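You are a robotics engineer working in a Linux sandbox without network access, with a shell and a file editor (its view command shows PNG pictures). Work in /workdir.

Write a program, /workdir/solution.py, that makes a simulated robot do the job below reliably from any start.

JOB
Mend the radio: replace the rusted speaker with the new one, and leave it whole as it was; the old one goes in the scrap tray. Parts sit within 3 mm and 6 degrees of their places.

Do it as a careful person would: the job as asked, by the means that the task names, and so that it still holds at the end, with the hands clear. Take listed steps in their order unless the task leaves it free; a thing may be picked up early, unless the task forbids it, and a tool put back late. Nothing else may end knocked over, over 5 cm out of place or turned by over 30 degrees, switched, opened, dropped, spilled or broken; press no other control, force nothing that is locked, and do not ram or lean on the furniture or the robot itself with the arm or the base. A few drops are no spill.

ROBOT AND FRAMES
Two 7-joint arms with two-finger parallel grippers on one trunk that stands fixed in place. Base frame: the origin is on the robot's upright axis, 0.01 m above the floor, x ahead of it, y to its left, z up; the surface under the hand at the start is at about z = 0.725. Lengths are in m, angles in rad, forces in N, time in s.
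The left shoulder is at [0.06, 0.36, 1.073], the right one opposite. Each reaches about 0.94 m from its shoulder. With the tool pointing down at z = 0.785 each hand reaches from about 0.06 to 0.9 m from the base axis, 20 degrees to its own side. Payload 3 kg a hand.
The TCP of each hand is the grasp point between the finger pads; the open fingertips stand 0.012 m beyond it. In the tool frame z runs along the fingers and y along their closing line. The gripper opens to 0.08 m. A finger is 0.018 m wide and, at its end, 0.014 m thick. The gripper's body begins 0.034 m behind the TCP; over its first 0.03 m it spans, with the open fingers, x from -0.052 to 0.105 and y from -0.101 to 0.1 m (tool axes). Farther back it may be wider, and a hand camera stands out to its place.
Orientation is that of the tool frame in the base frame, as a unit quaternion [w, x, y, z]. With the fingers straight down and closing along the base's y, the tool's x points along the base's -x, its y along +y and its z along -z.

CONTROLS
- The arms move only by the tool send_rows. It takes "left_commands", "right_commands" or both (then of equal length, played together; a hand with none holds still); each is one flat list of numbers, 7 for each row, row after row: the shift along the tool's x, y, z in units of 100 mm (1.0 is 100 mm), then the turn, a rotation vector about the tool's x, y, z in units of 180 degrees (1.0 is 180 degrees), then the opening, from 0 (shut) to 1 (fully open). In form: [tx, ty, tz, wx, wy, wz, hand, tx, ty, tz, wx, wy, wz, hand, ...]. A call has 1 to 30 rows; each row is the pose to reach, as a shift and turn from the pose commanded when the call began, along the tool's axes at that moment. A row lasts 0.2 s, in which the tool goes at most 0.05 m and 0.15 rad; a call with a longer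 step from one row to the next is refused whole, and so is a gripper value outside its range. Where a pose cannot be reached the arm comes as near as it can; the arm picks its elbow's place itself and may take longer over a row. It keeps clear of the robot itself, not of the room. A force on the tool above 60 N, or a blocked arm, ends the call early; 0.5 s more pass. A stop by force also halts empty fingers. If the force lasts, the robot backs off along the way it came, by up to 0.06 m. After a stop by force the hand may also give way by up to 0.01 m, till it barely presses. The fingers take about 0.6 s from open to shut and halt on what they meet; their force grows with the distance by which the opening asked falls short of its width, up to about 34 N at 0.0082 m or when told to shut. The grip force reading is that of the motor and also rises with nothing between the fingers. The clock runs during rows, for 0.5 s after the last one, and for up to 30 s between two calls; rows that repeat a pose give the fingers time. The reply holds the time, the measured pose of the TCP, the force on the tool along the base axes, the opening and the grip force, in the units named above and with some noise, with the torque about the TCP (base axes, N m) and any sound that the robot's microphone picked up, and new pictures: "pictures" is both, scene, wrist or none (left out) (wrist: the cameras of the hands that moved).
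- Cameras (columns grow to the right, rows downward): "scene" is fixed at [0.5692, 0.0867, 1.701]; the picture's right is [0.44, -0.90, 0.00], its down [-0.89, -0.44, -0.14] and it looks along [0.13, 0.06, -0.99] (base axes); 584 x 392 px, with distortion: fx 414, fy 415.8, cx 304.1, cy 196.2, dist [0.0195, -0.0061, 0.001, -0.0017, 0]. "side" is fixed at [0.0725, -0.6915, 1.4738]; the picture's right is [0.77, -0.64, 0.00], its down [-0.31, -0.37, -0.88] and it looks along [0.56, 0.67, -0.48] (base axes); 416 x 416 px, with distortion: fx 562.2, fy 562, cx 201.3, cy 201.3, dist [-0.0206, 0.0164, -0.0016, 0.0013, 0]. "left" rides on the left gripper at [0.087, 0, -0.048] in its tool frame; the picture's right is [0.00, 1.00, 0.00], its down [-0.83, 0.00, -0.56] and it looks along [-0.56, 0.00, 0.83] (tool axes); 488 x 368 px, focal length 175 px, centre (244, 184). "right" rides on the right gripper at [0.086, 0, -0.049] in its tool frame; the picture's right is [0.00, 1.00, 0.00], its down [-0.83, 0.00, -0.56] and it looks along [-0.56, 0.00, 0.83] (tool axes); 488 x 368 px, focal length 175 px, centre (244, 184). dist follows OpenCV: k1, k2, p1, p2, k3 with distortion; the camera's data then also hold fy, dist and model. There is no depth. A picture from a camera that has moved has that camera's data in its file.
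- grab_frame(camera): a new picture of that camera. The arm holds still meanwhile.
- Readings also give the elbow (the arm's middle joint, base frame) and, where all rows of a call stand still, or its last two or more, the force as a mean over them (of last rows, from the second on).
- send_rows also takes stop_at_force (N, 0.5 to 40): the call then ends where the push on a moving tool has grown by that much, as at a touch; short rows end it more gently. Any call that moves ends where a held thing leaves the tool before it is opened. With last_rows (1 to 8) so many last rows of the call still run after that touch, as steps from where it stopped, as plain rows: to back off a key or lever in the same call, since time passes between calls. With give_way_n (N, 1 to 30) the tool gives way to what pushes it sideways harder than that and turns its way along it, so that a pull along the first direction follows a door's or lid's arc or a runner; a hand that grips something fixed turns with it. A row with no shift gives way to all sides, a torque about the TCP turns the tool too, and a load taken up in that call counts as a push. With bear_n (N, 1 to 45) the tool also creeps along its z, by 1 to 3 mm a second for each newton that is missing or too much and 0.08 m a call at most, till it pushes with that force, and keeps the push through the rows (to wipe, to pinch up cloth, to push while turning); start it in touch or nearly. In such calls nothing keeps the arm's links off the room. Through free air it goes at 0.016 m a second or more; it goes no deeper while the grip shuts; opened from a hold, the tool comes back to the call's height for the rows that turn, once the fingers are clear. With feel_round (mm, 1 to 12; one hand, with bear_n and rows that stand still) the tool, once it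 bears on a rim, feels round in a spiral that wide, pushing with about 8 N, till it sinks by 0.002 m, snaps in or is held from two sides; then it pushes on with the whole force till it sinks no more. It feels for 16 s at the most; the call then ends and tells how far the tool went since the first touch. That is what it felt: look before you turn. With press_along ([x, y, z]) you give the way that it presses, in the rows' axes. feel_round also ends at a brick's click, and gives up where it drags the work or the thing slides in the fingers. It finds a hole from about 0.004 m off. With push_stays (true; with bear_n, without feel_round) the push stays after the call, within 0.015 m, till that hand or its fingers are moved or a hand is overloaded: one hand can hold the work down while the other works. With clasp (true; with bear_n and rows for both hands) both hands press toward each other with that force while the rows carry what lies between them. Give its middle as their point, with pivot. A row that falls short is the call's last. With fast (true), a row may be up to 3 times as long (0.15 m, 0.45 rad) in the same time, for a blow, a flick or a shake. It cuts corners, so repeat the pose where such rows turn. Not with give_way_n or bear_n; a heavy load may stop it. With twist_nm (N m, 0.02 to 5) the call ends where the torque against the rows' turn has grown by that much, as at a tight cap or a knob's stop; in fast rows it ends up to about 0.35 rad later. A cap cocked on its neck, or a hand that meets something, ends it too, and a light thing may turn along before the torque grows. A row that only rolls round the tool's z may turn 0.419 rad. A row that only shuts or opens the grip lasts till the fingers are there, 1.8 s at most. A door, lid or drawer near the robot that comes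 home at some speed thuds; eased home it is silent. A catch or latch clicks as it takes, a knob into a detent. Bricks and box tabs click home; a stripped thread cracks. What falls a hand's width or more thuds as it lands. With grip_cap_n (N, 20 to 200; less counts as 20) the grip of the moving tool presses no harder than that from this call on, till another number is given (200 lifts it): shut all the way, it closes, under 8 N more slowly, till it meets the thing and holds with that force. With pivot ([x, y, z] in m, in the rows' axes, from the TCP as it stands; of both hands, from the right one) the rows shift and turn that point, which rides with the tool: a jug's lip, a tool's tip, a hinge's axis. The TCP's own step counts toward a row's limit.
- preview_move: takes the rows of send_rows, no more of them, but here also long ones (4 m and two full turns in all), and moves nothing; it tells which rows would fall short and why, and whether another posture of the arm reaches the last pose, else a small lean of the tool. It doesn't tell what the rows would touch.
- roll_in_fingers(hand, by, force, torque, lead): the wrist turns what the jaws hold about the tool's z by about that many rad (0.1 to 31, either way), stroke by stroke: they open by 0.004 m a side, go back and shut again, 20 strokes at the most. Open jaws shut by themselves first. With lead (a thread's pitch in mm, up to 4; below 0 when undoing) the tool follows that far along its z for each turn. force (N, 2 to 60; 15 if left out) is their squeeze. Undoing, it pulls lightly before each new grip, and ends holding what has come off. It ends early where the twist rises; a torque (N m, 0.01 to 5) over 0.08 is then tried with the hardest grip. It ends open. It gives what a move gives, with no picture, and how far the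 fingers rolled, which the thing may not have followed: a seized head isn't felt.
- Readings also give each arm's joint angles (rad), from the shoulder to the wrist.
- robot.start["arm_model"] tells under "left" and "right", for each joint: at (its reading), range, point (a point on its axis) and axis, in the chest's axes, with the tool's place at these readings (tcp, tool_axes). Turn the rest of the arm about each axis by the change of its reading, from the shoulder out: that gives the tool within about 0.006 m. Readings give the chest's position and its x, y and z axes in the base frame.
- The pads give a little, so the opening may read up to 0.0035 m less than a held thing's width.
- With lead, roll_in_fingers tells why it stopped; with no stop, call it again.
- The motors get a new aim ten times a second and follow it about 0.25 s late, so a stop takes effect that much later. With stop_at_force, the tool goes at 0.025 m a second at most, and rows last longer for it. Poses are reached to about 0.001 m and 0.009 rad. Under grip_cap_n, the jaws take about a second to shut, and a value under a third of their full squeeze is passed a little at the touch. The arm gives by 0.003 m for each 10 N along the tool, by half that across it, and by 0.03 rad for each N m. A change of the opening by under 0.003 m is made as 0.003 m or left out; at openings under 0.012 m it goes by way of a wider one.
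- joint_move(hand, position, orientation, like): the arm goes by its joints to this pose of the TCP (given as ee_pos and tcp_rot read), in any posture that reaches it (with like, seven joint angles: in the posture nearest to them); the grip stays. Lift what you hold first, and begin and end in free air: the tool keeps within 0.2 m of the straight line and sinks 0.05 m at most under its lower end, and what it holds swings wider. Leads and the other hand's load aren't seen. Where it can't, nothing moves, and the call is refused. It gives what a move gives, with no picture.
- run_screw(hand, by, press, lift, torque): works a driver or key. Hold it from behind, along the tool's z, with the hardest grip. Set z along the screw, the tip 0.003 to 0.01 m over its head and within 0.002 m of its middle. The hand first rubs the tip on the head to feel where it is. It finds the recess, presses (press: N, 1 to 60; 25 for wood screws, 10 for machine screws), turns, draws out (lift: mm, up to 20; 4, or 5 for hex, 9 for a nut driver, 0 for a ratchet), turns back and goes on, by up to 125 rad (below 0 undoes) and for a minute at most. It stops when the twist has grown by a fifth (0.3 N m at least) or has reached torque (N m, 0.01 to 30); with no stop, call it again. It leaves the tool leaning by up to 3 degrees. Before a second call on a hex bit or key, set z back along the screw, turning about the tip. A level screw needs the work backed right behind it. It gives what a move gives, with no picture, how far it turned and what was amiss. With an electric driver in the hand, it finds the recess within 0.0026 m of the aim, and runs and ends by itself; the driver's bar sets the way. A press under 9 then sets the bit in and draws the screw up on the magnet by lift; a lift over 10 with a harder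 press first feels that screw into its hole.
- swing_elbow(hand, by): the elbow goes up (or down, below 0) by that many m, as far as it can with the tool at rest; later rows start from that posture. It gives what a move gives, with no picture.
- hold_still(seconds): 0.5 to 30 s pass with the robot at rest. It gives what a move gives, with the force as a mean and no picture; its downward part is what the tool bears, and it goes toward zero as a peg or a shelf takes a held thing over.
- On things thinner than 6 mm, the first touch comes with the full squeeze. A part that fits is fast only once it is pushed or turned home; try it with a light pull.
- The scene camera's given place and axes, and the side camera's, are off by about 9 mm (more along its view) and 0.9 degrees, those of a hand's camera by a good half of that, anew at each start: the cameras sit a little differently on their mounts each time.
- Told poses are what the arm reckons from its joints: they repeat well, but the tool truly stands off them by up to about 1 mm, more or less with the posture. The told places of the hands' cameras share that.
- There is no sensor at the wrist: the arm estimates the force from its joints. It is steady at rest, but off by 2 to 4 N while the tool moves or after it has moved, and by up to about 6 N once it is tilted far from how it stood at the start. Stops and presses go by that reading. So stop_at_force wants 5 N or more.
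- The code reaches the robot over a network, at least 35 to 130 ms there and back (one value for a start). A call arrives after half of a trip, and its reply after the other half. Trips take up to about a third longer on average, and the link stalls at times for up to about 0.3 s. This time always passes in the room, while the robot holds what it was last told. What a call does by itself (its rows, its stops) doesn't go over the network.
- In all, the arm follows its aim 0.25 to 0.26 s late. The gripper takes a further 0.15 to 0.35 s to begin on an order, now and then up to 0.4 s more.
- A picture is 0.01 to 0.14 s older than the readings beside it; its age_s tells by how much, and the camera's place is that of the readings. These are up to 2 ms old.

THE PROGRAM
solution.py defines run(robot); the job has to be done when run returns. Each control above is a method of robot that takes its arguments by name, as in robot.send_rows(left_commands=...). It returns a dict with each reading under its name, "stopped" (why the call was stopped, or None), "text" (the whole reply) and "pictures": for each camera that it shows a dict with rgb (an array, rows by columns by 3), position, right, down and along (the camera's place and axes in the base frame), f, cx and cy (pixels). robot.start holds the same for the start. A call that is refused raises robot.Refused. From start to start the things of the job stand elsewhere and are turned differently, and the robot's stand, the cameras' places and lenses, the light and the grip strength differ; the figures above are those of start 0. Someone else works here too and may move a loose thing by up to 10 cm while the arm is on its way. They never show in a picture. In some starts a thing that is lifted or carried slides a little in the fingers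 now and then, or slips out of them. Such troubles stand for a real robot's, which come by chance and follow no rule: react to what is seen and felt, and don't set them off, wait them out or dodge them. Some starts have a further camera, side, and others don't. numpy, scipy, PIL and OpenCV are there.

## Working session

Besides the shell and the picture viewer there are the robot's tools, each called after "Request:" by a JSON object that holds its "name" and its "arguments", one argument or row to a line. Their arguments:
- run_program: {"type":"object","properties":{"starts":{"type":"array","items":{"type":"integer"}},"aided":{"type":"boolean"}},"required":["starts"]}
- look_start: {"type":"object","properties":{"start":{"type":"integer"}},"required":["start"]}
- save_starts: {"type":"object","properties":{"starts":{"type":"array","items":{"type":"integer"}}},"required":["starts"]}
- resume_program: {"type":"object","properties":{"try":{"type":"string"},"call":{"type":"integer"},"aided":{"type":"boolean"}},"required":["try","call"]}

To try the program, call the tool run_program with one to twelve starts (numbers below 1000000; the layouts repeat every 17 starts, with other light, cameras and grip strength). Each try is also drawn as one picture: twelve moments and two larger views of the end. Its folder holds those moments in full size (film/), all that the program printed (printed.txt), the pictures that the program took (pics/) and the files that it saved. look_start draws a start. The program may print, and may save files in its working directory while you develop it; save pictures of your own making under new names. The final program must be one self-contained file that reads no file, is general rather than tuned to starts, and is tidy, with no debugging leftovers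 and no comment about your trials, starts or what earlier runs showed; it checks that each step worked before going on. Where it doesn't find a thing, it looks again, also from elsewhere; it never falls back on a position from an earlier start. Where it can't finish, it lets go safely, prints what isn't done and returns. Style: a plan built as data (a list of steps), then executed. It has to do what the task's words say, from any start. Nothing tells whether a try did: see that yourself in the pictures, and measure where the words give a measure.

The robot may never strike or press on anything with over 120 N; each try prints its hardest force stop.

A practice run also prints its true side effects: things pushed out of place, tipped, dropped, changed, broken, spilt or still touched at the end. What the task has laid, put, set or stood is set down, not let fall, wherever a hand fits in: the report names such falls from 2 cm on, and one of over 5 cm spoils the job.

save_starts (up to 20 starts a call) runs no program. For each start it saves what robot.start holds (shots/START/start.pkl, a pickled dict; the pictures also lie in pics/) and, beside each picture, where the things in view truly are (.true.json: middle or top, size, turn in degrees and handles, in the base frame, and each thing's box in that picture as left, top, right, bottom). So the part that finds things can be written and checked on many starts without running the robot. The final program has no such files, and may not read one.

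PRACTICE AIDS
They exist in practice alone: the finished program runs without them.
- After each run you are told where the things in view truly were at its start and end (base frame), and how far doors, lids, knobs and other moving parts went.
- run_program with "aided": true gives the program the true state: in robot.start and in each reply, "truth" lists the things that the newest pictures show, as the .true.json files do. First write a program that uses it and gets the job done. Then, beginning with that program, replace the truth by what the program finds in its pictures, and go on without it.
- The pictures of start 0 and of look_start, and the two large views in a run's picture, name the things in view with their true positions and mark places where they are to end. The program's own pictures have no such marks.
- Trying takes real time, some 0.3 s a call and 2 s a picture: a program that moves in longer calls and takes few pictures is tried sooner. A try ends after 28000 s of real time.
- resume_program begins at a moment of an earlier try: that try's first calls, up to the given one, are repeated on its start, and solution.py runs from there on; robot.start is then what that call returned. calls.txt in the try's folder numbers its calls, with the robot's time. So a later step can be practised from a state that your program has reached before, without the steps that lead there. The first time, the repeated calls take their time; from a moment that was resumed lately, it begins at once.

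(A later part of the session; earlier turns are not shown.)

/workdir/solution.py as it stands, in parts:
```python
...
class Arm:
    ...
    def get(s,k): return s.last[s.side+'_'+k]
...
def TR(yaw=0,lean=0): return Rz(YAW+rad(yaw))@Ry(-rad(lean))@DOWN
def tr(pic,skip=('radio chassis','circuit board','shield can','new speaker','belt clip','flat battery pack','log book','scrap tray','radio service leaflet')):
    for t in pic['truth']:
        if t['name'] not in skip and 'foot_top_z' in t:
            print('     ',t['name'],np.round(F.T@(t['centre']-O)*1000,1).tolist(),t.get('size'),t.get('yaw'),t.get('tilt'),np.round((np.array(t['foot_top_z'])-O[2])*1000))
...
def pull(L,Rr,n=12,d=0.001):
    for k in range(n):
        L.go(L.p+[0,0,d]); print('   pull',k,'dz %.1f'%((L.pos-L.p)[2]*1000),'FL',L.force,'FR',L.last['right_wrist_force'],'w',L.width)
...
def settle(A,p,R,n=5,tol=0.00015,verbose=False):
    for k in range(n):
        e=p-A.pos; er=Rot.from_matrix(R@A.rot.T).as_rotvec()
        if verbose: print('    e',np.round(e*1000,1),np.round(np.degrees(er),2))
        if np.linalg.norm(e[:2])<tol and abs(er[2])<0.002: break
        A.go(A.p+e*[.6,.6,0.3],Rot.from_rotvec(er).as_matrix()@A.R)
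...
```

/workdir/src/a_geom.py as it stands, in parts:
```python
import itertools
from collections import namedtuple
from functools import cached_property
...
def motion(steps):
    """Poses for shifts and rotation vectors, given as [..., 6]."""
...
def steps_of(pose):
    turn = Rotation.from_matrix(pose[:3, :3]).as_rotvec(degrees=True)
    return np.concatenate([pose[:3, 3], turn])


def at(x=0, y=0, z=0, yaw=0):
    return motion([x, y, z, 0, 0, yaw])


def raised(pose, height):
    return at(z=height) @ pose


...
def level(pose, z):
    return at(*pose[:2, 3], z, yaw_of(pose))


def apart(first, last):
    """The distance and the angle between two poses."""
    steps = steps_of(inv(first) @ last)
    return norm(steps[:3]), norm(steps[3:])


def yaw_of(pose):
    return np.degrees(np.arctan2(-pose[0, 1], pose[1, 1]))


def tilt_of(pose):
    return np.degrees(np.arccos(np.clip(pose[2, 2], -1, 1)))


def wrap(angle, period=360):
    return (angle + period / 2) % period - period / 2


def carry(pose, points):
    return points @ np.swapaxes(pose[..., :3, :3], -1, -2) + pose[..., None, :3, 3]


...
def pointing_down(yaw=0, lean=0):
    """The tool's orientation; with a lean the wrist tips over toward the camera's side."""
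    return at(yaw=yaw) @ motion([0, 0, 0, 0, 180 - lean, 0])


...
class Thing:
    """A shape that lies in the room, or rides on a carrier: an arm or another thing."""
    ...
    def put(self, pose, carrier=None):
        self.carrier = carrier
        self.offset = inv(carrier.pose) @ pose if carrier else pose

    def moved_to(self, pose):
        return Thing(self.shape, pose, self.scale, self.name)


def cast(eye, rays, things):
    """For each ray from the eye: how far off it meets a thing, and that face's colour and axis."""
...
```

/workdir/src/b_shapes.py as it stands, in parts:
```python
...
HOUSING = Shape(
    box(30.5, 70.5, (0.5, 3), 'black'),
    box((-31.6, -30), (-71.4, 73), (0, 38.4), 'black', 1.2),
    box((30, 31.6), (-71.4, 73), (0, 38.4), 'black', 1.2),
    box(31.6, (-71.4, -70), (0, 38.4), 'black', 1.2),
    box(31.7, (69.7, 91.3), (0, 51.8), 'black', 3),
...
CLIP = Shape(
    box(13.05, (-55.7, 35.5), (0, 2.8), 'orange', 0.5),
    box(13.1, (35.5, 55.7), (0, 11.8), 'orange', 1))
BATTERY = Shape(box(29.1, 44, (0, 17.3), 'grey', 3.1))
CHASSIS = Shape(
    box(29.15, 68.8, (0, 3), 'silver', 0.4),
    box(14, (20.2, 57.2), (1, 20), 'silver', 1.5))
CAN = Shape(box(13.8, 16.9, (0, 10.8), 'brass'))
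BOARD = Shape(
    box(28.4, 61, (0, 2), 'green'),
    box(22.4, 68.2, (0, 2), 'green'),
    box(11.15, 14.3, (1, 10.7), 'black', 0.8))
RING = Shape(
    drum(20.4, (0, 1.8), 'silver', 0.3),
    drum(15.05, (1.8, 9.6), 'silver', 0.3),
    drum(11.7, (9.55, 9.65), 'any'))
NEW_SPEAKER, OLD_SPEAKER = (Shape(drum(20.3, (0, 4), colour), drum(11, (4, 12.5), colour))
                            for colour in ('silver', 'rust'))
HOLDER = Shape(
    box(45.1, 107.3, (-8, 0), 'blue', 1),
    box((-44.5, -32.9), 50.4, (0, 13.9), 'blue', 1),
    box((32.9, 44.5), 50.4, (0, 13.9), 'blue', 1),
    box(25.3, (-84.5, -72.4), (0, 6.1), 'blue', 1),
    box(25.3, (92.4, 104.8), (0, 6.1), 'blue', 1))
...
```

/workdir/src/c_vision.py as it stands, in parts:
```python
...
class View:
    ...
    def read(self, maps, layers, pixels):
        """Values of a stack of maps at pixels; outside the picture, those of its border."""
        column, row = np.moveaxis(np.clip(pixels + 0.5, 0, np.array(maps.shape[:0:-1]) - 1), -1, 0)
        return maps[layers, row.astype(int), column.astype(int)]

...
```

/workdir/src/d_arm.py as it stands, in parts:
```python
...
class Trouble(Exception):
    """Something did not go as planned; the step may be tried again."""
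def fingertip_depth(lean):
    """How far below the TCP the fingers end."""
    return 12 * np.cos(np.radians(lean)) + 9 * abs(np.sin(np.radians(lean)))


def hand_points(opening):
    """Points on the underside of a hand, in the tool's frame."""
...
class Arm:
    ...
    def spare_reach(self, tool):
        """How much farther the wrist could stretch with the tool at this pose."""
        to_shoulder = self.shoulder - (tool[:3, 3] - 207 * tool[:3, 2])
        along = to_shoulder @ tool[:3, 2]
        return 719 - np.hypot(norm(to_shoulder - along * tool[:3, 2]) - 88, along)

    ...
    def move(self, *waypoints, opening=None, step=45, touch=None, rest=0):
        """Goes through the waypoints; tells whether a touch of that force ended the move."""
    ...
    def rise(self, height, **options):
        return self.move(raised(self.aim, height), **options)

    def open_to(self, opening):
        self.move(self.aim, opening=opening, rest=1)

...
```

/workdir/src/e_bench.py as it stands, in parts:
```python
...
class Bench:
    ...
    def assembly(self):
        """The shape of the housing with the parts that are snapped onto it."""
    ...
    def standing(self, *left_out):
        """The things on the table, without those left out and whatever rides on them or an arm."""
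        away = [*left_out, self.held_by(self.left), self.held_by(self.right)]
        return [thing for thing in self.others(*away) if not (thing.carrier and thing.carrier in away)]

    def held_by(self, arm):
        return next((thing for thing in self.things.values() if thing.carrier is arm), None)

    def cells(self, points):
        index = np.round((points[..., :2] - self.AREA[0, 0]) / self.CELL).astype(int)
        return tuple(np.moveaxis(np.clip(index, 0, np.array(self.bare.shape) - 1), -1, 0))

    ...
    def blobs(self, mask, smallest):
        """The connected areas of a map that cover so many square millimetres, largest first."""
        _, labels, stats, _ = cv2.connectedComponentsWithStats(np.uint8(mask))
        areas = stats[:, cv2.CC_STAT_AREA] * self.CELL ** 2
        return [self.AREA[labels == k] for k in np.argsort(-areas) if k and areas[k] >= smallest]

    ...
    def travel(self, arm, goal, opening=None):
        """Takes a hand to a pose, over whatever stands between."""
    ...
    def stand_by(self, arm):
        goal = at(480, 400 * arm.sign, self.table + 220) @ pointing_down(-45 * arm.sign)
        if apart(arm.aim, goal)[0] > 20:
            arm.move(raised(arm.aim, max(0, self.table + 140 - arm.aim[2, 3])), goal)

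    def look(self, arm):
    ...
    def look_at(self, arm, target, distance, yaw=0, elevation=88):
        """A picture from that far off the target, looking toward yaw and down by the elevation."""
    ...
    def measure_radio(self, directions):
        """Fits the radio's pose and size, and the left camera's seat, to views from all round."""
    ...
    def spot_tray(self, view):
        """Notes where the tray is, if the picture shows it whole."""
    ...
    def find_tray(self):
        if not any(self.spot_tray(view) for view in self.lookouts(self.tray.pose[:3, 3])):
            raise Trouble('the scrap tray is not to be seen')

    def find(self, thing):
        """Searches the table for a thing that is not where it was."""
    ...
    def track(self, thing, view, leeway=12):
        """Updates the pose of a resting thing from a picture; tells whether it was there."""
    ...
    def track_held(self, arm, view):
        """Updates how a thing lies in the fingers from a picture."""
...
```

```bash
cd /workdir/src
cat >> b_shapes.py <<'EOF'
EOF
python3 - <<'EOF'
s=open('b_shapes.py').read().rstrip()+'''
FINGER_WHITE = [(11.5, -3), (11.5, 0), (11.5, 3), (11.5, 6), (15, -10), (18, -14), (20, -17)]
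CAMERA_PLACE, CAMERA_ELEVATION = np.array([87, 0, -48]), 56

TABLE_HEIGHT = 733  # a first guess
TRAY_FLOOR, TRAY_RIM = 4, 22
LEDGE_DISTANCE = 32.2  # from the speaker's middle
LOOKOUTS = np.array([(690, 540), (690, 270), (670, 0)])

# y: where along the thing; floor: the height on it that the fingertips stay above; yaw: the tool's.
Grip = namedtuple('Grip', 'y floor width yaw lean')
# A snap fit is pulled by one hand's grip while the other's fingers, so far apart, hold the radio down.
Hold = namedtuple('Hold', 'puller pull down')
# home: y and z in the radio; entry: how far above that its guides begin; base: the part it fits over.
Part = namedtuple('Part', 'shape home entry grip hold base', defaults=(None, None))

RADIO_GRIP = Grip(42, 23, 64, -90, 0)
PARTS = {
    'clip': Part(CLIP, (35.3, 52), 7, Grip(45.6, 3, 20.2, 0, 0),
                 Hold('left', Grip(45.6, 1, 26.2, -90, 22), Grip(0, 52, 34, 90, 25))),
    'battery': Part(BATTERY, (-24.6, 34.7), 17, Grip(0, 5, 58, -90, 0),
                    Hold('right', Grip(-15, 5, 58, 90, 15), Grip(41, 51.8, 0, -90, 30))),
    'chassis': Part(CHASSIS, (0, 31.8), 7, Grip(33, 7.2, 28, -90, 0),
                    Hold('left', Grip(47, 7, 28, -90, 25), Grip(-18, 39, 49, 90, 35))),
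    'can': Part(CAN, (0, 19), 9, Grip(0, 0.5, 33.8, 0, 0), base='board'),
    'board': Part(BOARD, (0, 17), 22, Grip(0, 2, 28.2, 0, 0)),
    'ring': Part(RING, (-31.3, 7), 9, Grip(0, 1.8, 30, 0, 0), base='new speaker'),
    'old speaker': Part(OLD_SPEAKER, (-31.3, 3), 5, Grip(0, 4, 21.7, 0, 0)),
    'new speaker': Part(NEW_SPEAKER, (-31.3, 3), 5, Grip(0, 4, 21.7, 0, 0)),
}


'''
open('b_shapes.py','w').write(s)
EOF
cat > f_job.py <<'EOF'
# ---------------------------------------------------------------- the job

NUDGES = [(0, 0), (0, 0), (1, 0), (-1, 0), (0, 1), (0, -1), (2, 0), (-2, 0),
          (1, 1), (-1, -1), (1, -1), (-1, 1)]


def tool_for(thing, grip, pose=None):
    """The tool's pose for a grip on a thing, as it lies or at another pose."""
    height = grip.floor * thing.scale + 1 + fingertip_depth(grip.lean)
    place = thing.pose if pose is None else pose
    return place @ at(0, grip.y * thing.scale, height) @ pointing_down(grip.yaw, grip.lean)


class Job(Bench):
    def __init__(self, robot):
        super().__init__(robot)
        self.places = {}
        self.misses = Counter()

    # -- choosing places and grips

    def grip_of(self, thing):
        return RADIO_GRIP if thing is self.radio else PARTS[thing.name].grip

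    def obstacles(self, *left_out):
        """A map of heights that also counts unknown things and the places kept free."""
        kept = [self.things[name].moved_to(pose) for name, pose in self.places.items()
                if self.things[name] not in left_out]
        unknown = ~self.bare & (cv2.dilate(self.relief(left_out), np.ones((7, 7))) == 0)
        return np.maximum(self.relief(self.standing(*left_out) + kept), np.float32(20 * unknown))

    def has_room(self, tool, opening, obstacles):
        points = carry(tool, hand_points(opening + 6))
        heights = obstacles[self.cells(points)]
        return not np.any((heights > 0) & (points[:, 2] < self.table + heights + 4))

    def free_places(self, thing, grips, near, ignore=(), spare=25, margin=24):
        """Poses on bare table, nearest first, at which these (arm, grip) pairs can get at a thing."""
        obstacles = self.obstacles(thing, *ignore)
        room = cv2.distanceTransform(np.uint8(obstacles == 0), cv2.DIST_L2, 5) * self.CELL
        top = cv2.fillConvexPoly(np.zeros(room.shape, np.uint8), cv2.convexHull(
            np.int32(np.transpose(self.cells(self.blobs(self.bare, 0)[0])[::-1]))), 1)
        room = np.minimum(room, cv2.distanceTransform(top, cv2.DIST_L2, 5) * self.CELL - 20)
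        yaw = yaw_of(self.things['holder'].pose)
        footprint = thing.moved_to(at(yaw=yaw)).points[:, :2]
        spots = self.AREA[::2, ::2][room[::2, ::2] > margin]
        spots = spots[room[self.cells(spots[:, None] + footprint)].min(1) > margin]
        for x, y in spots[np.argsort(norm(spots - near, axis=1))]:
            pose = at(x, y, self.table, yaw)
            tools = [(arm, tool_for(thing, grip, pose), grip.width + 16) for arm, grip in grips]
            if all(arm.spare_reach(tool) > spare and self.has_room(tool, opening, obstacles)
                   for arm, tool, opening in tools):
                yield pose

    def choose_grip(self, thing):
        """An arm and a grip for a thing that lies free: the plain grip if that can be had."""
        plain = self.grip_of(thing)
        if thing.carrier:
            return self.left, plain
        obstacles = self.obstacles(thing)
        turns = (0, -30, 30, -60, 60, -90, 90) if thing.shape.round else (0,)
        for lean, arm, turn in itertools.product((0, 10, -10, 17, -20, 23), (self.left, self.right), turns):
            grip = plain._replace(yaw=plain.yaw + turn, lean=lean)
            tool = tool_for(thing, grip)
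            if arm.spare_reach(tool) > 10 and (
                    thing is self.radio or self.has_room(tool, grip.width + 14, obstacles)):
                return arm, grip
        raise Trouble(f'no hand can get at the {thing.name}')

    def opening_for(self, thing, grip):
        width = grip.width * thing.scale
        if thing.shape.round and thing.carrier is self.radio:
            return width / 2 + LEDGE_DISTANCE * thing.scale - 14
        return width + 15

    # -- handling

    def locate(self, thing, view):
        """Updates a resting thing, and the radio if it lies in that; searches if it has gone."""
        outer = thing.carrier or thing
        if not self.track(outer, view):
            self.find(outer)
            return False
        if thing.carrier and thing.name not in self.snapped and not self.track(thing, view, 3):
            self.find(thing)
            return False
        return True

    def inspect(self, thing):
        middle = (thing.pose @ at(z=thing.shape.high[2] / 2))[:3, 3]
        if thing.carrier:
            middle = (self.radio.pose @ at(0, 5, 35))[:3, 3]
        return self.locate(thing, self.look_at(self.left, middle, 140, yaw_of(self.radio.pose), 82))

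    def grasp(self, arm, thing, grip):
        """Lowers the open fingers round a thing from above it, and shuts them."""
        side = (0, 0.7, -0.7)[self.misses['grasp', thing.name] % 3]
        goal = tool_for(thing, grip) @ at(y=side)
        depth = (thing.shape.high[2] - grip.floor) * thing.scale + 3
        arm.move(raised(goal, depth))
        arm.settle(raised(goal, depth), 0.5)
        if arm.rise(-depth, step=3, touch=7):
            if arm.pose[2, 3] > goal[2, 3] + 2.5:
                self.misses['grasp', thing.name] += 1
                raise Trouble(f'a finger met something beside the {thing.name}')
            arm.rise(0.7)
        arm.open_to(0)
        self.radio.sightings = thing.sightings = []
        if not -4 < arm.width - grip.width * thing.scale < 2.5:
            arm.open_to(self.opening_for(thing, grip))
            raise Trouble(f'the fingers missed the {thing.name}')
        x, _, z, _, pitch, _ = steps_of(inv(arm.pose) @ goal)
        return motion([x, 0, z, 0, pitch, 0]) @ inv(tool_for(thing, grip, np.eye(4)))

    def lift(self, arm):
        """Draws a held thing straight up, clear of what it lay in, and looks how it is held."""
        thing = self.held_by(arm)
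        relief = cv2.dilate(self.relief(self.standing()), np.ones((5, 5))) + self.table
        arm.rise(relief[self.cells(thing.points)].max() + 18 - thing.pose[2, 3], step=5, rest=1)
        self.track_held(arm, self.look(arm))

    def pick_up(self, thing):
        for _ in range(4):
            if thing.shape.round:
                thing.put(at(*thing.pose[:3, 3], yaw_of(self.radio.pose)), thing.carrier)
            arm, grip = self.choose_grip(thing)
            self.stand_by(self.right if arm is self.left else self.left)
            self.travel(arm, raised(tool_for(thing, grip), 70), self.opening_for(thing, grip))
            if self.locate(thing, self.look(arm)):
                thing.carrier, thing.offset = arm, self.grasp(arm, thing, grip)
                self.grips[arm] = grip
                return self.lift(arm)
        raise Trouble(f'the {thing.name} keeps moving')

    def let_go(self, arm, pose, carrier=None):
        thing = self.held_by(arm)
        thing.put(pose, carrier)
        self.radio.sightings = thing.sightings = []
        arm.open_to(max(self.opening_for(thing, self.grips[arm]), arm.width + 3))
        arm.rise(45, step=8)

    def set_down(self, thing, place):
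        """Puts a held thing down on the table or the tray's floor."""
        arm = thing.carrier
        self.travel(arm, raised(place, 35) @ inv(thing.offset))
        self.track_held(arm, self.look(arm))
        arm.move(raised(place, 25) @ inv(thing.offset))
        touched = arm.rise(-32, step=4, touch=7)
        if touched and thing.pose[2, 3] > place[2, 3] + 6:
            self.bare[self.cells(thing.points)] = False
            arm.rise(30)
            raise Trouble(f'something lies where the {thing.name} was to go')
        self.let_go(arm, level(thing.pose, place[2, 3]))

    def park(self, thing):
        """Lays a held thing on the table where the left hand can take it again."""
        arm = thing.carrier
        grips = [(arm, self.grips[arm]), (self.left, self.grip_of(thing))]
        near = self.places.get(thing.name, self.places['radio'] @ at(y=200))[:2, 3]
        place = next(itertools.chain(self.free_places(thing, grips, near),
                                     self.free_places(thing, grips, near, spare=12, margin=10)), None)
        if place is None:
            raise Trouble(f'there is no room for the {thing.name}')
        self.set_down(thing, place)
        self.locate(thing, self.look(arm))

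    def lower_into(self, thing, place, entry):
        """Lowers a held thing between its guides; tells whether it got down to its place."""
        arm = thing.carrier
        nudge = np.multiply(NUDGES[self.misses['fit', thing.name] % len(NUDGES)], 0.9)
        start = raised(place, entry + 3) @ inv(thing.offset) @ at(*nudge)
        arm.move(raised(start, 8))
        if not arm.rise(-8, step=4, touch=7):
            arm.settle(start)
            arm.rise(-entry - 9, step=2.5, touch=7)
        self.radio.sightings = []
        if thing.pose[2, 3] < place[2, 3] + 2.3:
            return True
        self.misses['fit', thing.name] += 1
        arm.rise(entry + 10, step=5)
        return False

    def bear_down(self, arm, force, until='never'):
        """Presses harder and harder with touching fingers, up to a force or a sound."""
        arm.heard, idle = '', self.idle_push
        for _ in range(12):
            if arm.push - idle > force - 2 or until in arm.heard:
                break
            arm.rise(-min(5, 0.4 * (force - arm.push + idle)), step=1.5)

    def touch_down(self, arm, goal):
        """Sets the fingertips on a surface at about the goal."""
        arm.move(raised(goal, 8))
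        arm.settle(raised(goal, 8), 1)
        self.idle_push = arm.push
        if not arm.rise(-18, step=3, touch=7) or abs(arm.pose[2, 3] - goal[2, 3]) > 3.5:
            raise Trouble('the radio is not as high as it should be there')

    def pull_off(self, thing):
        """Undoes a snap fit: one hand holds the radio down, the other pulls the part."""
        radio, hold = self.radio, PARTS[thing.name].hold
        puller, holder = (self.left, self.right)[::1 if hold.puller == 'left' else -1]
        self.inspect(radio)
        self.travel(self.left, raised(self.two_hand_tools(thing, radio.pose)[self.left], 40))
        tools = self.two_hand_tools(thing, radio.pose)
        self.travel(holder, raised(tools[holder], 40), hold.down.width * radio.scale)
        self.travel(puller, raised(tools[puller], 40), self.opening_for(thing, hold.pull))
        self.touch_down(holder, tools[holder])
        offset = self.grasp(puller, thing, hold.pull)
        self.bear_down(holder, 36)
        puller.heard, idle, start = '', puller.push, puller.pose[2, 3]
        while 'pop' not in puller.heard:
            if idle - puller.push > 45 or puller.pose[2, 3] > start + 14:
                puller.rise(start - puller.aim[2, 3], step=2)
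                raise Trouble(f'the {thing.name} does not come off')
            puller.rise(1.5, step=1)
        self.snapped.remove(thing.name)
        radio.shape = self.assembly()
        thing.carrier, thing.offset, self.grips[puller] = puller, offset, hold.pull
        holder.rise(50, step=6)
        self.stand_by(holder)
        self.lift(puller)

    def two_hand_tools(self, thing, pose):
        """Where each hand goes to pull a part off the radio at that pose."""
        hold = PARTS[thing.name].hold
        puller, holder = (self.left, self.right)[::1 if hold.puller == 'left' else -1]
        gap = (PARTS[thing.name].home[0] + hold.pull.y - hold.down.y) * (1 - thing.scale)
        return {puller: tool_for(thing, hold.pull, pose @ self.home(thing.name)),
                holder: tool_for(self.radio, hold.down, pose @ at(y=-gap))}

    def press_home(self, thing):
        """Presses a part that rests on its catch until it snaps in."""
        arm, part = self.left, PARTS[thing.name]
        y = 0 if thing.name != 'clip' else part.grip.y
        top = 1e3 - cast(np.array([0, y, 1e3]), np.array([[0, 0, -1]]), [Thing(part.shape, np.eye(4))])[0][0]
        goal = tool_for(thing, Grip(y, top, 0, -90, 0))
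        self.travel(arm, raised(goal, 40), 0)
        self.touch_down(arm, goal)
        self.bear_down(arm, 48, until='snap')
        arm.rise(50, step=6)
        self.radio.sightings = []
        if 'snap' not in arm.heard:
            raise Trouble(f'the {thing.name} does not snap in')
        self.snapped.append(thing.name)
        thing.offset = self.home(thing.name)
        self.radio.shape = self.assembly()

    # -- the steps of the plan

    def survey(self):
        """Finds the radio, the tray, the new speaker and the free parts of the table."""
        self.stand_by(self.right)
        self.look(self.left)
        self.look(self.right)
        views = [self.look_at(self.left, np.array([x, y, self.table]), 270) for x, y in LOOKOUTS]
        _, self.radio = max(map(self.spot_radio, views), key=lambda pair: pair[0])
        if not self.radio:
            raise Trouble('the radio is not to be seen')
        radio = self.radio
        self.things = {'radio': radio}
        self.measure_radio([(-70, 62), (0, 60), (0, 88)])
        self.table = radio.pose[2, 3] - 8
        self.things['holder'] = Thing(HOLDER, radio.pose, radio.scale, 'holder')
        for name, part in PARTS.items():
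            self.things[name] = Thing(part.shape, self.home(name), radio.scale, name)
            self.things[name].carrier = radio
        if not any(self.spot_tray(view) for view in views):
            raise Trouble('the scrap tray is not to be seen')
        self.things['new speaker'].put(at(*LOOKOUTS[-1], self.table))
        self.find(self.things['new speaker'])

    def choose_places(self):
        """Keeps a place for the radio where both hands reach it, and one for the battery."""
        radio, battery, speaker = (self.things[name] for name in ('radio', 'battery', 'new speaker'))
        downs = [(self.right, part.hold.down) for part in PARTS.values()
                 if part.hold and part.hold.puller == 'left']
        grips = [(self.right, PARTS['battery'].hold.pull), (self.left, PARTS['battery'].grip)]
        for ignore in ((), (speaker,)):
            self.places = {}
            spots = self.free_places(radio, downs, radio.pose[:2, 3], ignore, spare=45, margin=30)
            for place in itertools.islice(spots, 0, 40, 4):
                self.places = {'radio': place}
                beside = next(self.free_places(battery, grips, place[:2, 3], ignore), None)
                if beside is not None:
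                    self.places['battery'] = beside
                    return
        raise Trouble('there is no room to work on the table')

    def make_handy(self, name):
        """Moves a loose part that is in the way, or that the left hand can't take plainly."""
        thing = self.things[name]
        if thing.lost:
            self.find(thing)
        if not thing.carrier:
            crowded = cv2.dilate(self.obstacles(thing), np.ones((7, 7)))[self.cells(thing.points)].any()
            kept, self.places = self.places, {}
            arm, grip = self.choose_grip(thing)
            try:
                if crowded or arm is self.right or grip.lean:
                    self.pick_up(thing)
            finally:
                self.places = kept
        if thing.carrier:
            self.park(thing)

    def radio_to_work_place(self):
        radio = self.radio
        if radio.lost:
            self.find(radio)
        if not radio.carrier and max(apart(radio.pose, self.places['radio'])) > 10:
            self.pick_up(radio)
        if radio.carrier:
            self.set_down(radio, self.places['radio'])
        self.measure_radio([(-90, 60), (0, 88), (0, 50), (70, 62)])
        self.table = radio.pose[2, 3]

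    def take_out(self, name):
        thing = self.things[name]
        if thing.lost:
            self.find(thing)
        if name in self.snapped:
            self.pull_off(thing)
        elif thing.carrier is self.radio:
            self.pick_up(thing)
        if thing.carrier:
            self.park(thing)
        self.places.pop(name, None)

    def scrap(self, name):
        thing = self.things[name]
        if thing.lost:
            self.find(thing)
        if thing.carrier is not self.left:
            self.pick_up(thing)
        self.find_tray()
        place = at(*self.tray.pose[:2, 3], self.table + TRAY_FLOOR, yaw_of(thing.pose))
        self.set_down(thing, place)
        self.inspect(thing)

    def put_in(self, name):
        thing, part, radio, arm = self.things[name], PARTS[name], self.radio, self.left
        if thing.lost:
            self.find(thing)
        if thing.carrier is not arm:
            self.pick_up(thing)
        for _ in NUDGES:
            home = self.home(name)
            if part.base:
                home = at(*self.things[part.base].offset[:2, 3], home[2, 3])
            above = raised(radio.pose @ home, max(62 * radio.scale - home[2, 3], 20) + 12)
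            self.travel(arm, above @ inv(thing.offset))
            view = self.look(arm)
            self.track_held(arm, view)
            if self.locate(radio, view) and self.lower_into(thing, radio.pose @ home, part.entry * radio.scale):
                break
        else:
            raise Trouble(f'the {name} does not go in')
        self.let_go(arm, radio.pose @ home, radio)
        if not self.inspect(thing):
            raise Trouble(f'the {name} is not in its place')
        if part.hold:
            self.press_home(thing)

    def radio_to_holder(self):
        radio, arm, place = self.radio, self.left, self.things['holder'].pose
        if radio.lost:
            self.find(radio)
        if not radio.carrier:
            self.pick_up(radio)
        for _ in NUDGES:
            self.travel(arm, raised(place, 32) @ inv(radio.offset))
            self.track_held(arm, self.look(arm))
            if self.lower_into(radio, place, 14 * radio.scale):
                break
        self.let_go(arm, place)
        self.inspect(radio)

    def clear_hands(self):
        for arm in (self.right, self.left):
            self.stand_by(arm)

    def recover(self):
        """After trouble: notes what has left the fingers, and gets empty hands clear."""
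        for arm in (self.left, self.right):
            thing = self.held_by(arm)
            if thing:
                arm.open_to(0)
                if arm.width < 8:
                    thing.put(level(thing.pose, self.table))
                    thing.lost = True
            if not self.held_by(arm):
                if arm.opening == 0 and arm.width > 8:
                    arm.open_to(arm.width + 6)
                arm.rise(max(0, self.table + 120 - arm.aim[2, 3]), step=10)


STACK = ['clip', 'battery', 'chassis', 'can', 'board', 'ring']
PLAN = [
    (Job.survey,),
    (Job.choose_places,),
    (Job.make_handy, 'new speaker'),
    (Job.radio_to_work_place,),
    *[(Job.take_out, name) for name in STACK],
    (Job.scrap, 'old speaker'),
    (Job.put_in, 'new speaker'),
    *[(Job.put_in, name) for name in reversed(STACK)],
    (Job.radio_to_holder,),
    (Job.clear_hands,),
]


def describe(step):
    return ' '.join([step[0].__name__.replace('_', ' '), *step[1:]])


def attempt(job, step, tries=4):
    for _ in range(tries):
        try:
            step[0](job, *step[1:])
            return True
        except Trouble as trouble:
            print(f'{describe(step)}: {trouble}')
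            job.recover()
    return False


def run(robot):
    job = Job(robot)
    for index, step in enumerate(PLAN):
        if not attempt(job, step):
            print('Not done: ' + ', '.join(map(describe, PLAN[index:])))
            return
    print('The radio is mended.')
EOF
sed -i 's/from collections import namedtuple/from collections import Counter, namedtuple/' a_geom.py
sed -i 's/        self.misses = Counter()/        self.grips = {}\n        self.idle_push = 0\n        self.misses = Counter()/' f_job.py
cat > /workdir/dev/log.py <<'EOF'

# ================= development instrumentation =================
import pickle as _pk, time as _tm, traceback as _tb, builtins as _bi, sys as _sys
np.set_printoptions(precision=2,suppress=True,linewidth=200)
_S=dict(job=None,n=0,calls=0,truth={},t=0,depth=0,short=[])
_LOG=open('log.txt','w')
def _p(*a): _bi.print('%4d %s'%(_S['calls'],' '*_S['depth']),*a,file=_LOG,flush=True)
def print(*a): _p('!!',*a); _bi.print('[%d]'%_S['calls'],*[str(x)[:150] for x in a])
def _f(p): s=steps_of(p); return '(%.1f %.1f %.1f y%.1f t%.1f)'%(*s[:3],yaw_of(p),min(tilt_of(p),180-tilt_of(p)))
_TN={'radio':'radio housing','clip':'belt clip','battery':'flat battery pack','chassis':'radio chassis','can':'shield can','board':'circuit board','ring':'retainer','old speaker':'d speaker','new speaker':'new speaker','tray':'scrap tray'}
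def _true(thing,pose=None):
    t=[v for k,v in _S['truth'].items() if k.endswith(_TN.get(thing.name,'?'))]
    if not t: return ''
    t=t[0]; pose=thing.pose if pose is None else pose; sh=HOUSING if thing.name=='radio' else thing.shape
    c=carry(pose,((sh.low+sh.high)/2*thing.scale)[None])[0]
    return 'TRUE d%s yaw%+.1f tilt %s'%((c-np.array(t['centre'])*1000).round(1),0 if sh.round else wrap(yaw_of(pose)-t.get('yaw',0)-90,180),t.get('tilt'))
class _Robot:
    def __init__(s,r): s.r=r; s.start=r.start; s.Refused=r.Refused
    def __getattr__(s,k):
        def f(**kw):
            rep=getattr(s.r,k)(**kw); _S['calls']+=1
            if k=='grab_frame':
                _S['pic']=rep['pictures'][kw['camera']]; tr=rep.get('truth') or []
                _S['truth']={t['name']:t for t in (tr.get('things') if isinstance(tr,dict) else tr) if 'centre' in t}
            else:
                _S['t']=rep.get('time',_S['t'])
                ex=[l for l in rep['text'].split('\n') if not l.startswith(('time','left_','right_','chest','left joints','right joints','stops so far')) and 'as much as was asked;' not in l]
                if ex: _p('   text:',ex)
            return rep
        return f
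def _wrap(cls,name,after=None,before=None):
    f=getattr(cls,name)
    def g(self,*a,**k):
        ctx=before(self,*a,**k) if before else None
        _S['depth']+=1
        try: r=f(self,*a,**k)
        finally: _S['depth']-=1
        if after: after(self,r,ctx,*a,**k)
        return r
    g.__name__=name; setattr(cls,name,g)
def _state(job):
    key=lambda c:None if c is None else getattr(c,'side',None) or c.name
    return dict(table=job.table,bare=np.packbits(job.bare),snapped=list(job.snapped),places=dict(job.places),grips={a.side:tuple(g) for a,g in job.grips.items()},
      things={n:dict(solids=[tuple(s) for s in t.shape.solids],offset=t.offset,pose=t.pose,scale=t.scale,carrier=key(t.carrier),lost=t.lost) for n,t in job.things.items()},
      arms={a.side:dict(pose=a.pose,aim=a.aim,width=a.width,opening=a.opening,lens=a.lens and dict(vars(a.lens))) for a in (job.left,job.right)})
def _look(job,view,ctx,arm):
    _S['n']+=1; view.n=_S['n']; pic={k:v for k,v in _S['pic'].items()}
    pic['rgb']=cv2.imencode('.png',pic['rgb'])[1]
    _pk.dump(dict(pic=pic,side=arm.side,truth=_S['truth'],state=_state(job),call=_S['calls']),open('v%03d.pkl'%view.n,'wb'))
_wrap(Bench,'look',_look)
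_refine=refine
def refine(*a,**k):
    r=_refine(*a,**k); _S.setdefault('m',[]).append(r); return r
def _q(): m=_S.pop('m',[]); return ' '.join('e%.2f c%.2f'%(r.edges,r.colours) for r in m[-2:])
def _b(job,thing,*a,**k): _S['m']=[]; return thing.pose
def _single(p0):
    m=_S.get('m'); return steps_of(inv(p0)@m[0].pose)[[0,1,2,5]] if m else ''
_wrap(Bench,'track',lambda job,r,p0,thing,view,*a,**k:_p('track v%d'%view.n,thing.name,r,_f(thing.pose),'single',_single(p0),'joint',steps_of(inv(p0)@thing.pose)[[0,1,5]],_q(),_true(thing)),_b)
def _bh(job,arm,view): _S['m']=[]; _S['v']=view.n; return job.held_by(arm).offset
_wrap(Bench,'track_held',lambda job,r,o,arm,view:_p('held v%d'%view.n,job.held_by(arm).name,'wide',steps_of(inv(view.tool)@_S['m'][0].pose@inv(o)),'used',steps_of(job.held_by(arm).offset@inv(o)),_q(),_true(job.held_by(arm))),_bh)
_wrap(Bench,'find',lambda job,r,c,thing:_p('found',thing.name,_f(thing.pose),' '.join('e%.2f c%.2f'%(r.edges,r.colours) for r in _S['m'][-8:]),_true(thing)),_b)
_wrap(Bench,'spot_radio',lambda job,r,c,view:_p('spot_radio v%d'%view.n,'%.2f'%r[0],r[1] and (_f(r[1].pose),r[1].scale)))
_wrap(Bench,'spot_tray',lambda job,r,c,view:_p('spot_tray v%d'%view.n,r and (_f(job.tray.pose),job.tray.shape.high,_true(job.tray))))
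_wrap(Bench,'measure_lens',lambda job,r,c,arm,pic:_p('lens',arm.side,steps_of(arm.lens.error),arm.lens.white))
_wrap(Bench,'measure_radio',lambda job,r,c,*a:_p('radio',_f(job.radio.pose),'s %.4f'%job.radio.scale,'lens',steps_of(job.left.lens.error),_true(job.radio)))
_wrap(Arm,'settle',lambda arm,r,c,goal,*a,**k:_p('settle',arm.side,_S['calls']-c,steps_of(inv(arm.pose)@goal),'aim',steps_of(inv(arm.pose)@arm.aim),'spare %.0f'%arm.spare_reach(goal)),lambda *a,**k:_S['calls'])
_wrap(Job,'grasp',lambda job,r,c,arm,thing,grip,*a,**k:_p('grasp',thing.name,arm.side,tuple(grip),'dw %.1f'%(arm.width-grip.width*thing.scale),'off',steps_of(inv(arm.pose)@tool_for(thing,grip))[:3]))
_wrap(Job,'let_go',before=lambda job,arm,pose,*a,**k:_p('let_go',job.held_by(arm).name,_f(pose),'held at',steps_of(inv(pose)@job.held_by(arm).pose),'push %.1f'%arm.push))
_wrap(Job,'lower_into',lambda job,r,c,thing,place,*a,**k:(_p if r else print)('lower_into',thing.name,r,'touch at',steps_of(inv(place)@_S['touch']@thing.offset)))
_wrap(Arm,'send',lambda arm,r,c,poses,touch:_S.update(touch=arm.pose) if touch else _S.update(least=min(_S.get('least',0),arm.push)))
_wrap(Job,'touch_down',lambda job,r,c,arm,goal,*a,**k:_p('touch_down',arm.side,'dz %.1f'%(arm.pose[2,3]-goal[2,3]+1)))
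_wrap(Job,'bear_down',lambda job,r,c,arm,*a,**k:_p('bear_down',arm.side,'%.1f'%arm.push,arm.heard))
_wrap(Job,'pull_off',lambda job,r,c,thing:_p('POP',thing.name,'%.1f'%_S['least']),lambda *a:_S.update(least=0))
_attempt=attempt
def attempt(job,step,*a,**k):
    _S['job']=job; _p('== STEP',describe(step),'t=%.0f'%_S['t'],'real %.0f'%(_tm.time()-_S['t0']),'cpu %.0f'%_tm.process_time())
    _pk.dump(_state(job),open('s%03d.pkl'%_S['calls'],'wb'))
    return _attempt(job,step,*a,**k)
_run=run
def run(robot):
    _S['t0']=_tm.time()
    try: _run(_Robot(robot))
    except Exception: _p(_tb.format_exc()); _bi.print(_tb.format_exc()[-700:])
    _bi.print('calls',_S['calls'],'pics',_S['n'],'sim %.0f real %.0f'%(_S['t'],_tm.time()-_S['t0']))
EOF
cd /workdir; cat > mkdev.sh <<'EOF'
#!/bin/bash
cd /workdir; cat src/[a-z]_*.py dev/log.py "$@" > solution.py; python3 -m py_compile solution.py
EOF
chmod +x mkdev.sh; ./mkdev.sh; wc -l solution.py
```

```text
1399 solution.py
```

Request:
{"name": "run_program", "arguments": {
  "starts": [5],
  "aided": true
}}

```text
start 5: the program ran to its end; ended at 415 s after 312 calls; force stops 0; side effects: mend case was pushed out of place; picture: runs/023_start5/film.png
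truly, at the start (base frame, m): new speaker middle [0.68, -0.02, 0.74], turned -125.0 degrees; radio chassis middle [0.784, 0.223, 0.783], turned -93.0 degrees; flat battery pack middle [0.783, 0.198, 0.785], turned -93.0 degrees; belt clip middle [0.785, 0.258, 0.799], turned -93.0 degrees; scrap tray top [0.693, 0.447, 0.737], turned -93.0 degrees; scrap tray middle [0.693, 0.447, 0.744], turned -93.0 degrees; radio housing middle [0.785, 0.276, 0.771], turned -93.0 degrees; log book middle [0.588, -0.259, 0.742], turned -89.0 degrees
truly, at the end (base frame, m): new speaker middle [0.669, 0.136, 0.743], turned -126.0 degrees; circuit board middle [0.671, 0.168, 0.756], turned -93.0 degrees; shield can middle [0.869, 0.367, 0.739], turned -93.0 degrees; radio chassis middle [0.676, 0.608, 0.743], turned -92.0 degrees; flat battery pack middle [0.602, -0.005, 0.742], turned -92.0 degrees; belt clip middle [0.598, 0.373, 0.739], turned -93.0 degrees; rusted speaker middle [0.692, 0.448, 0.744], turned -90.0 degrees; scrap tray top [0.694, 0.447, 0.737], turned -93.0 degrees; scrap tray middle [0.694, 0.447, 0.744], turned -93.0 degrees; radio housing middle [0.672, 0.221, 0.763], turned -93.0 degrees; log book middle [0.588, -0.259, 0.742], turned -89.0 degrees; radio service leaflet middle [0.976, 0.146, 0.861], turned -81.0 degrees; yellow t-shirt middle [0.771, -0.396, 0.738], its own corners (two of the hem, then the upper outer ends) [[0.994, -0.127, 0.735], [0.972, -0.624, 0.735], [0.631, -0.758, 0.736], [0.932, -0.106, 0.736]], the middle of its top edge [0.901, -0.49, 0.739], 61% lying open
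[24] radio to work place: the radio does not lie in the fingers as it should
[300] put in can: the fingers missed the can
[306] put in can: no hand can get at the can
[308] put in can: no hand can get at the can
[310] put in can: no hand can get at the can
[312] Not done: put in can, put in chassis, put in battery, put in clip, radio to holder, clear hands
calls 312 pics 60 sim 415 real 362
```

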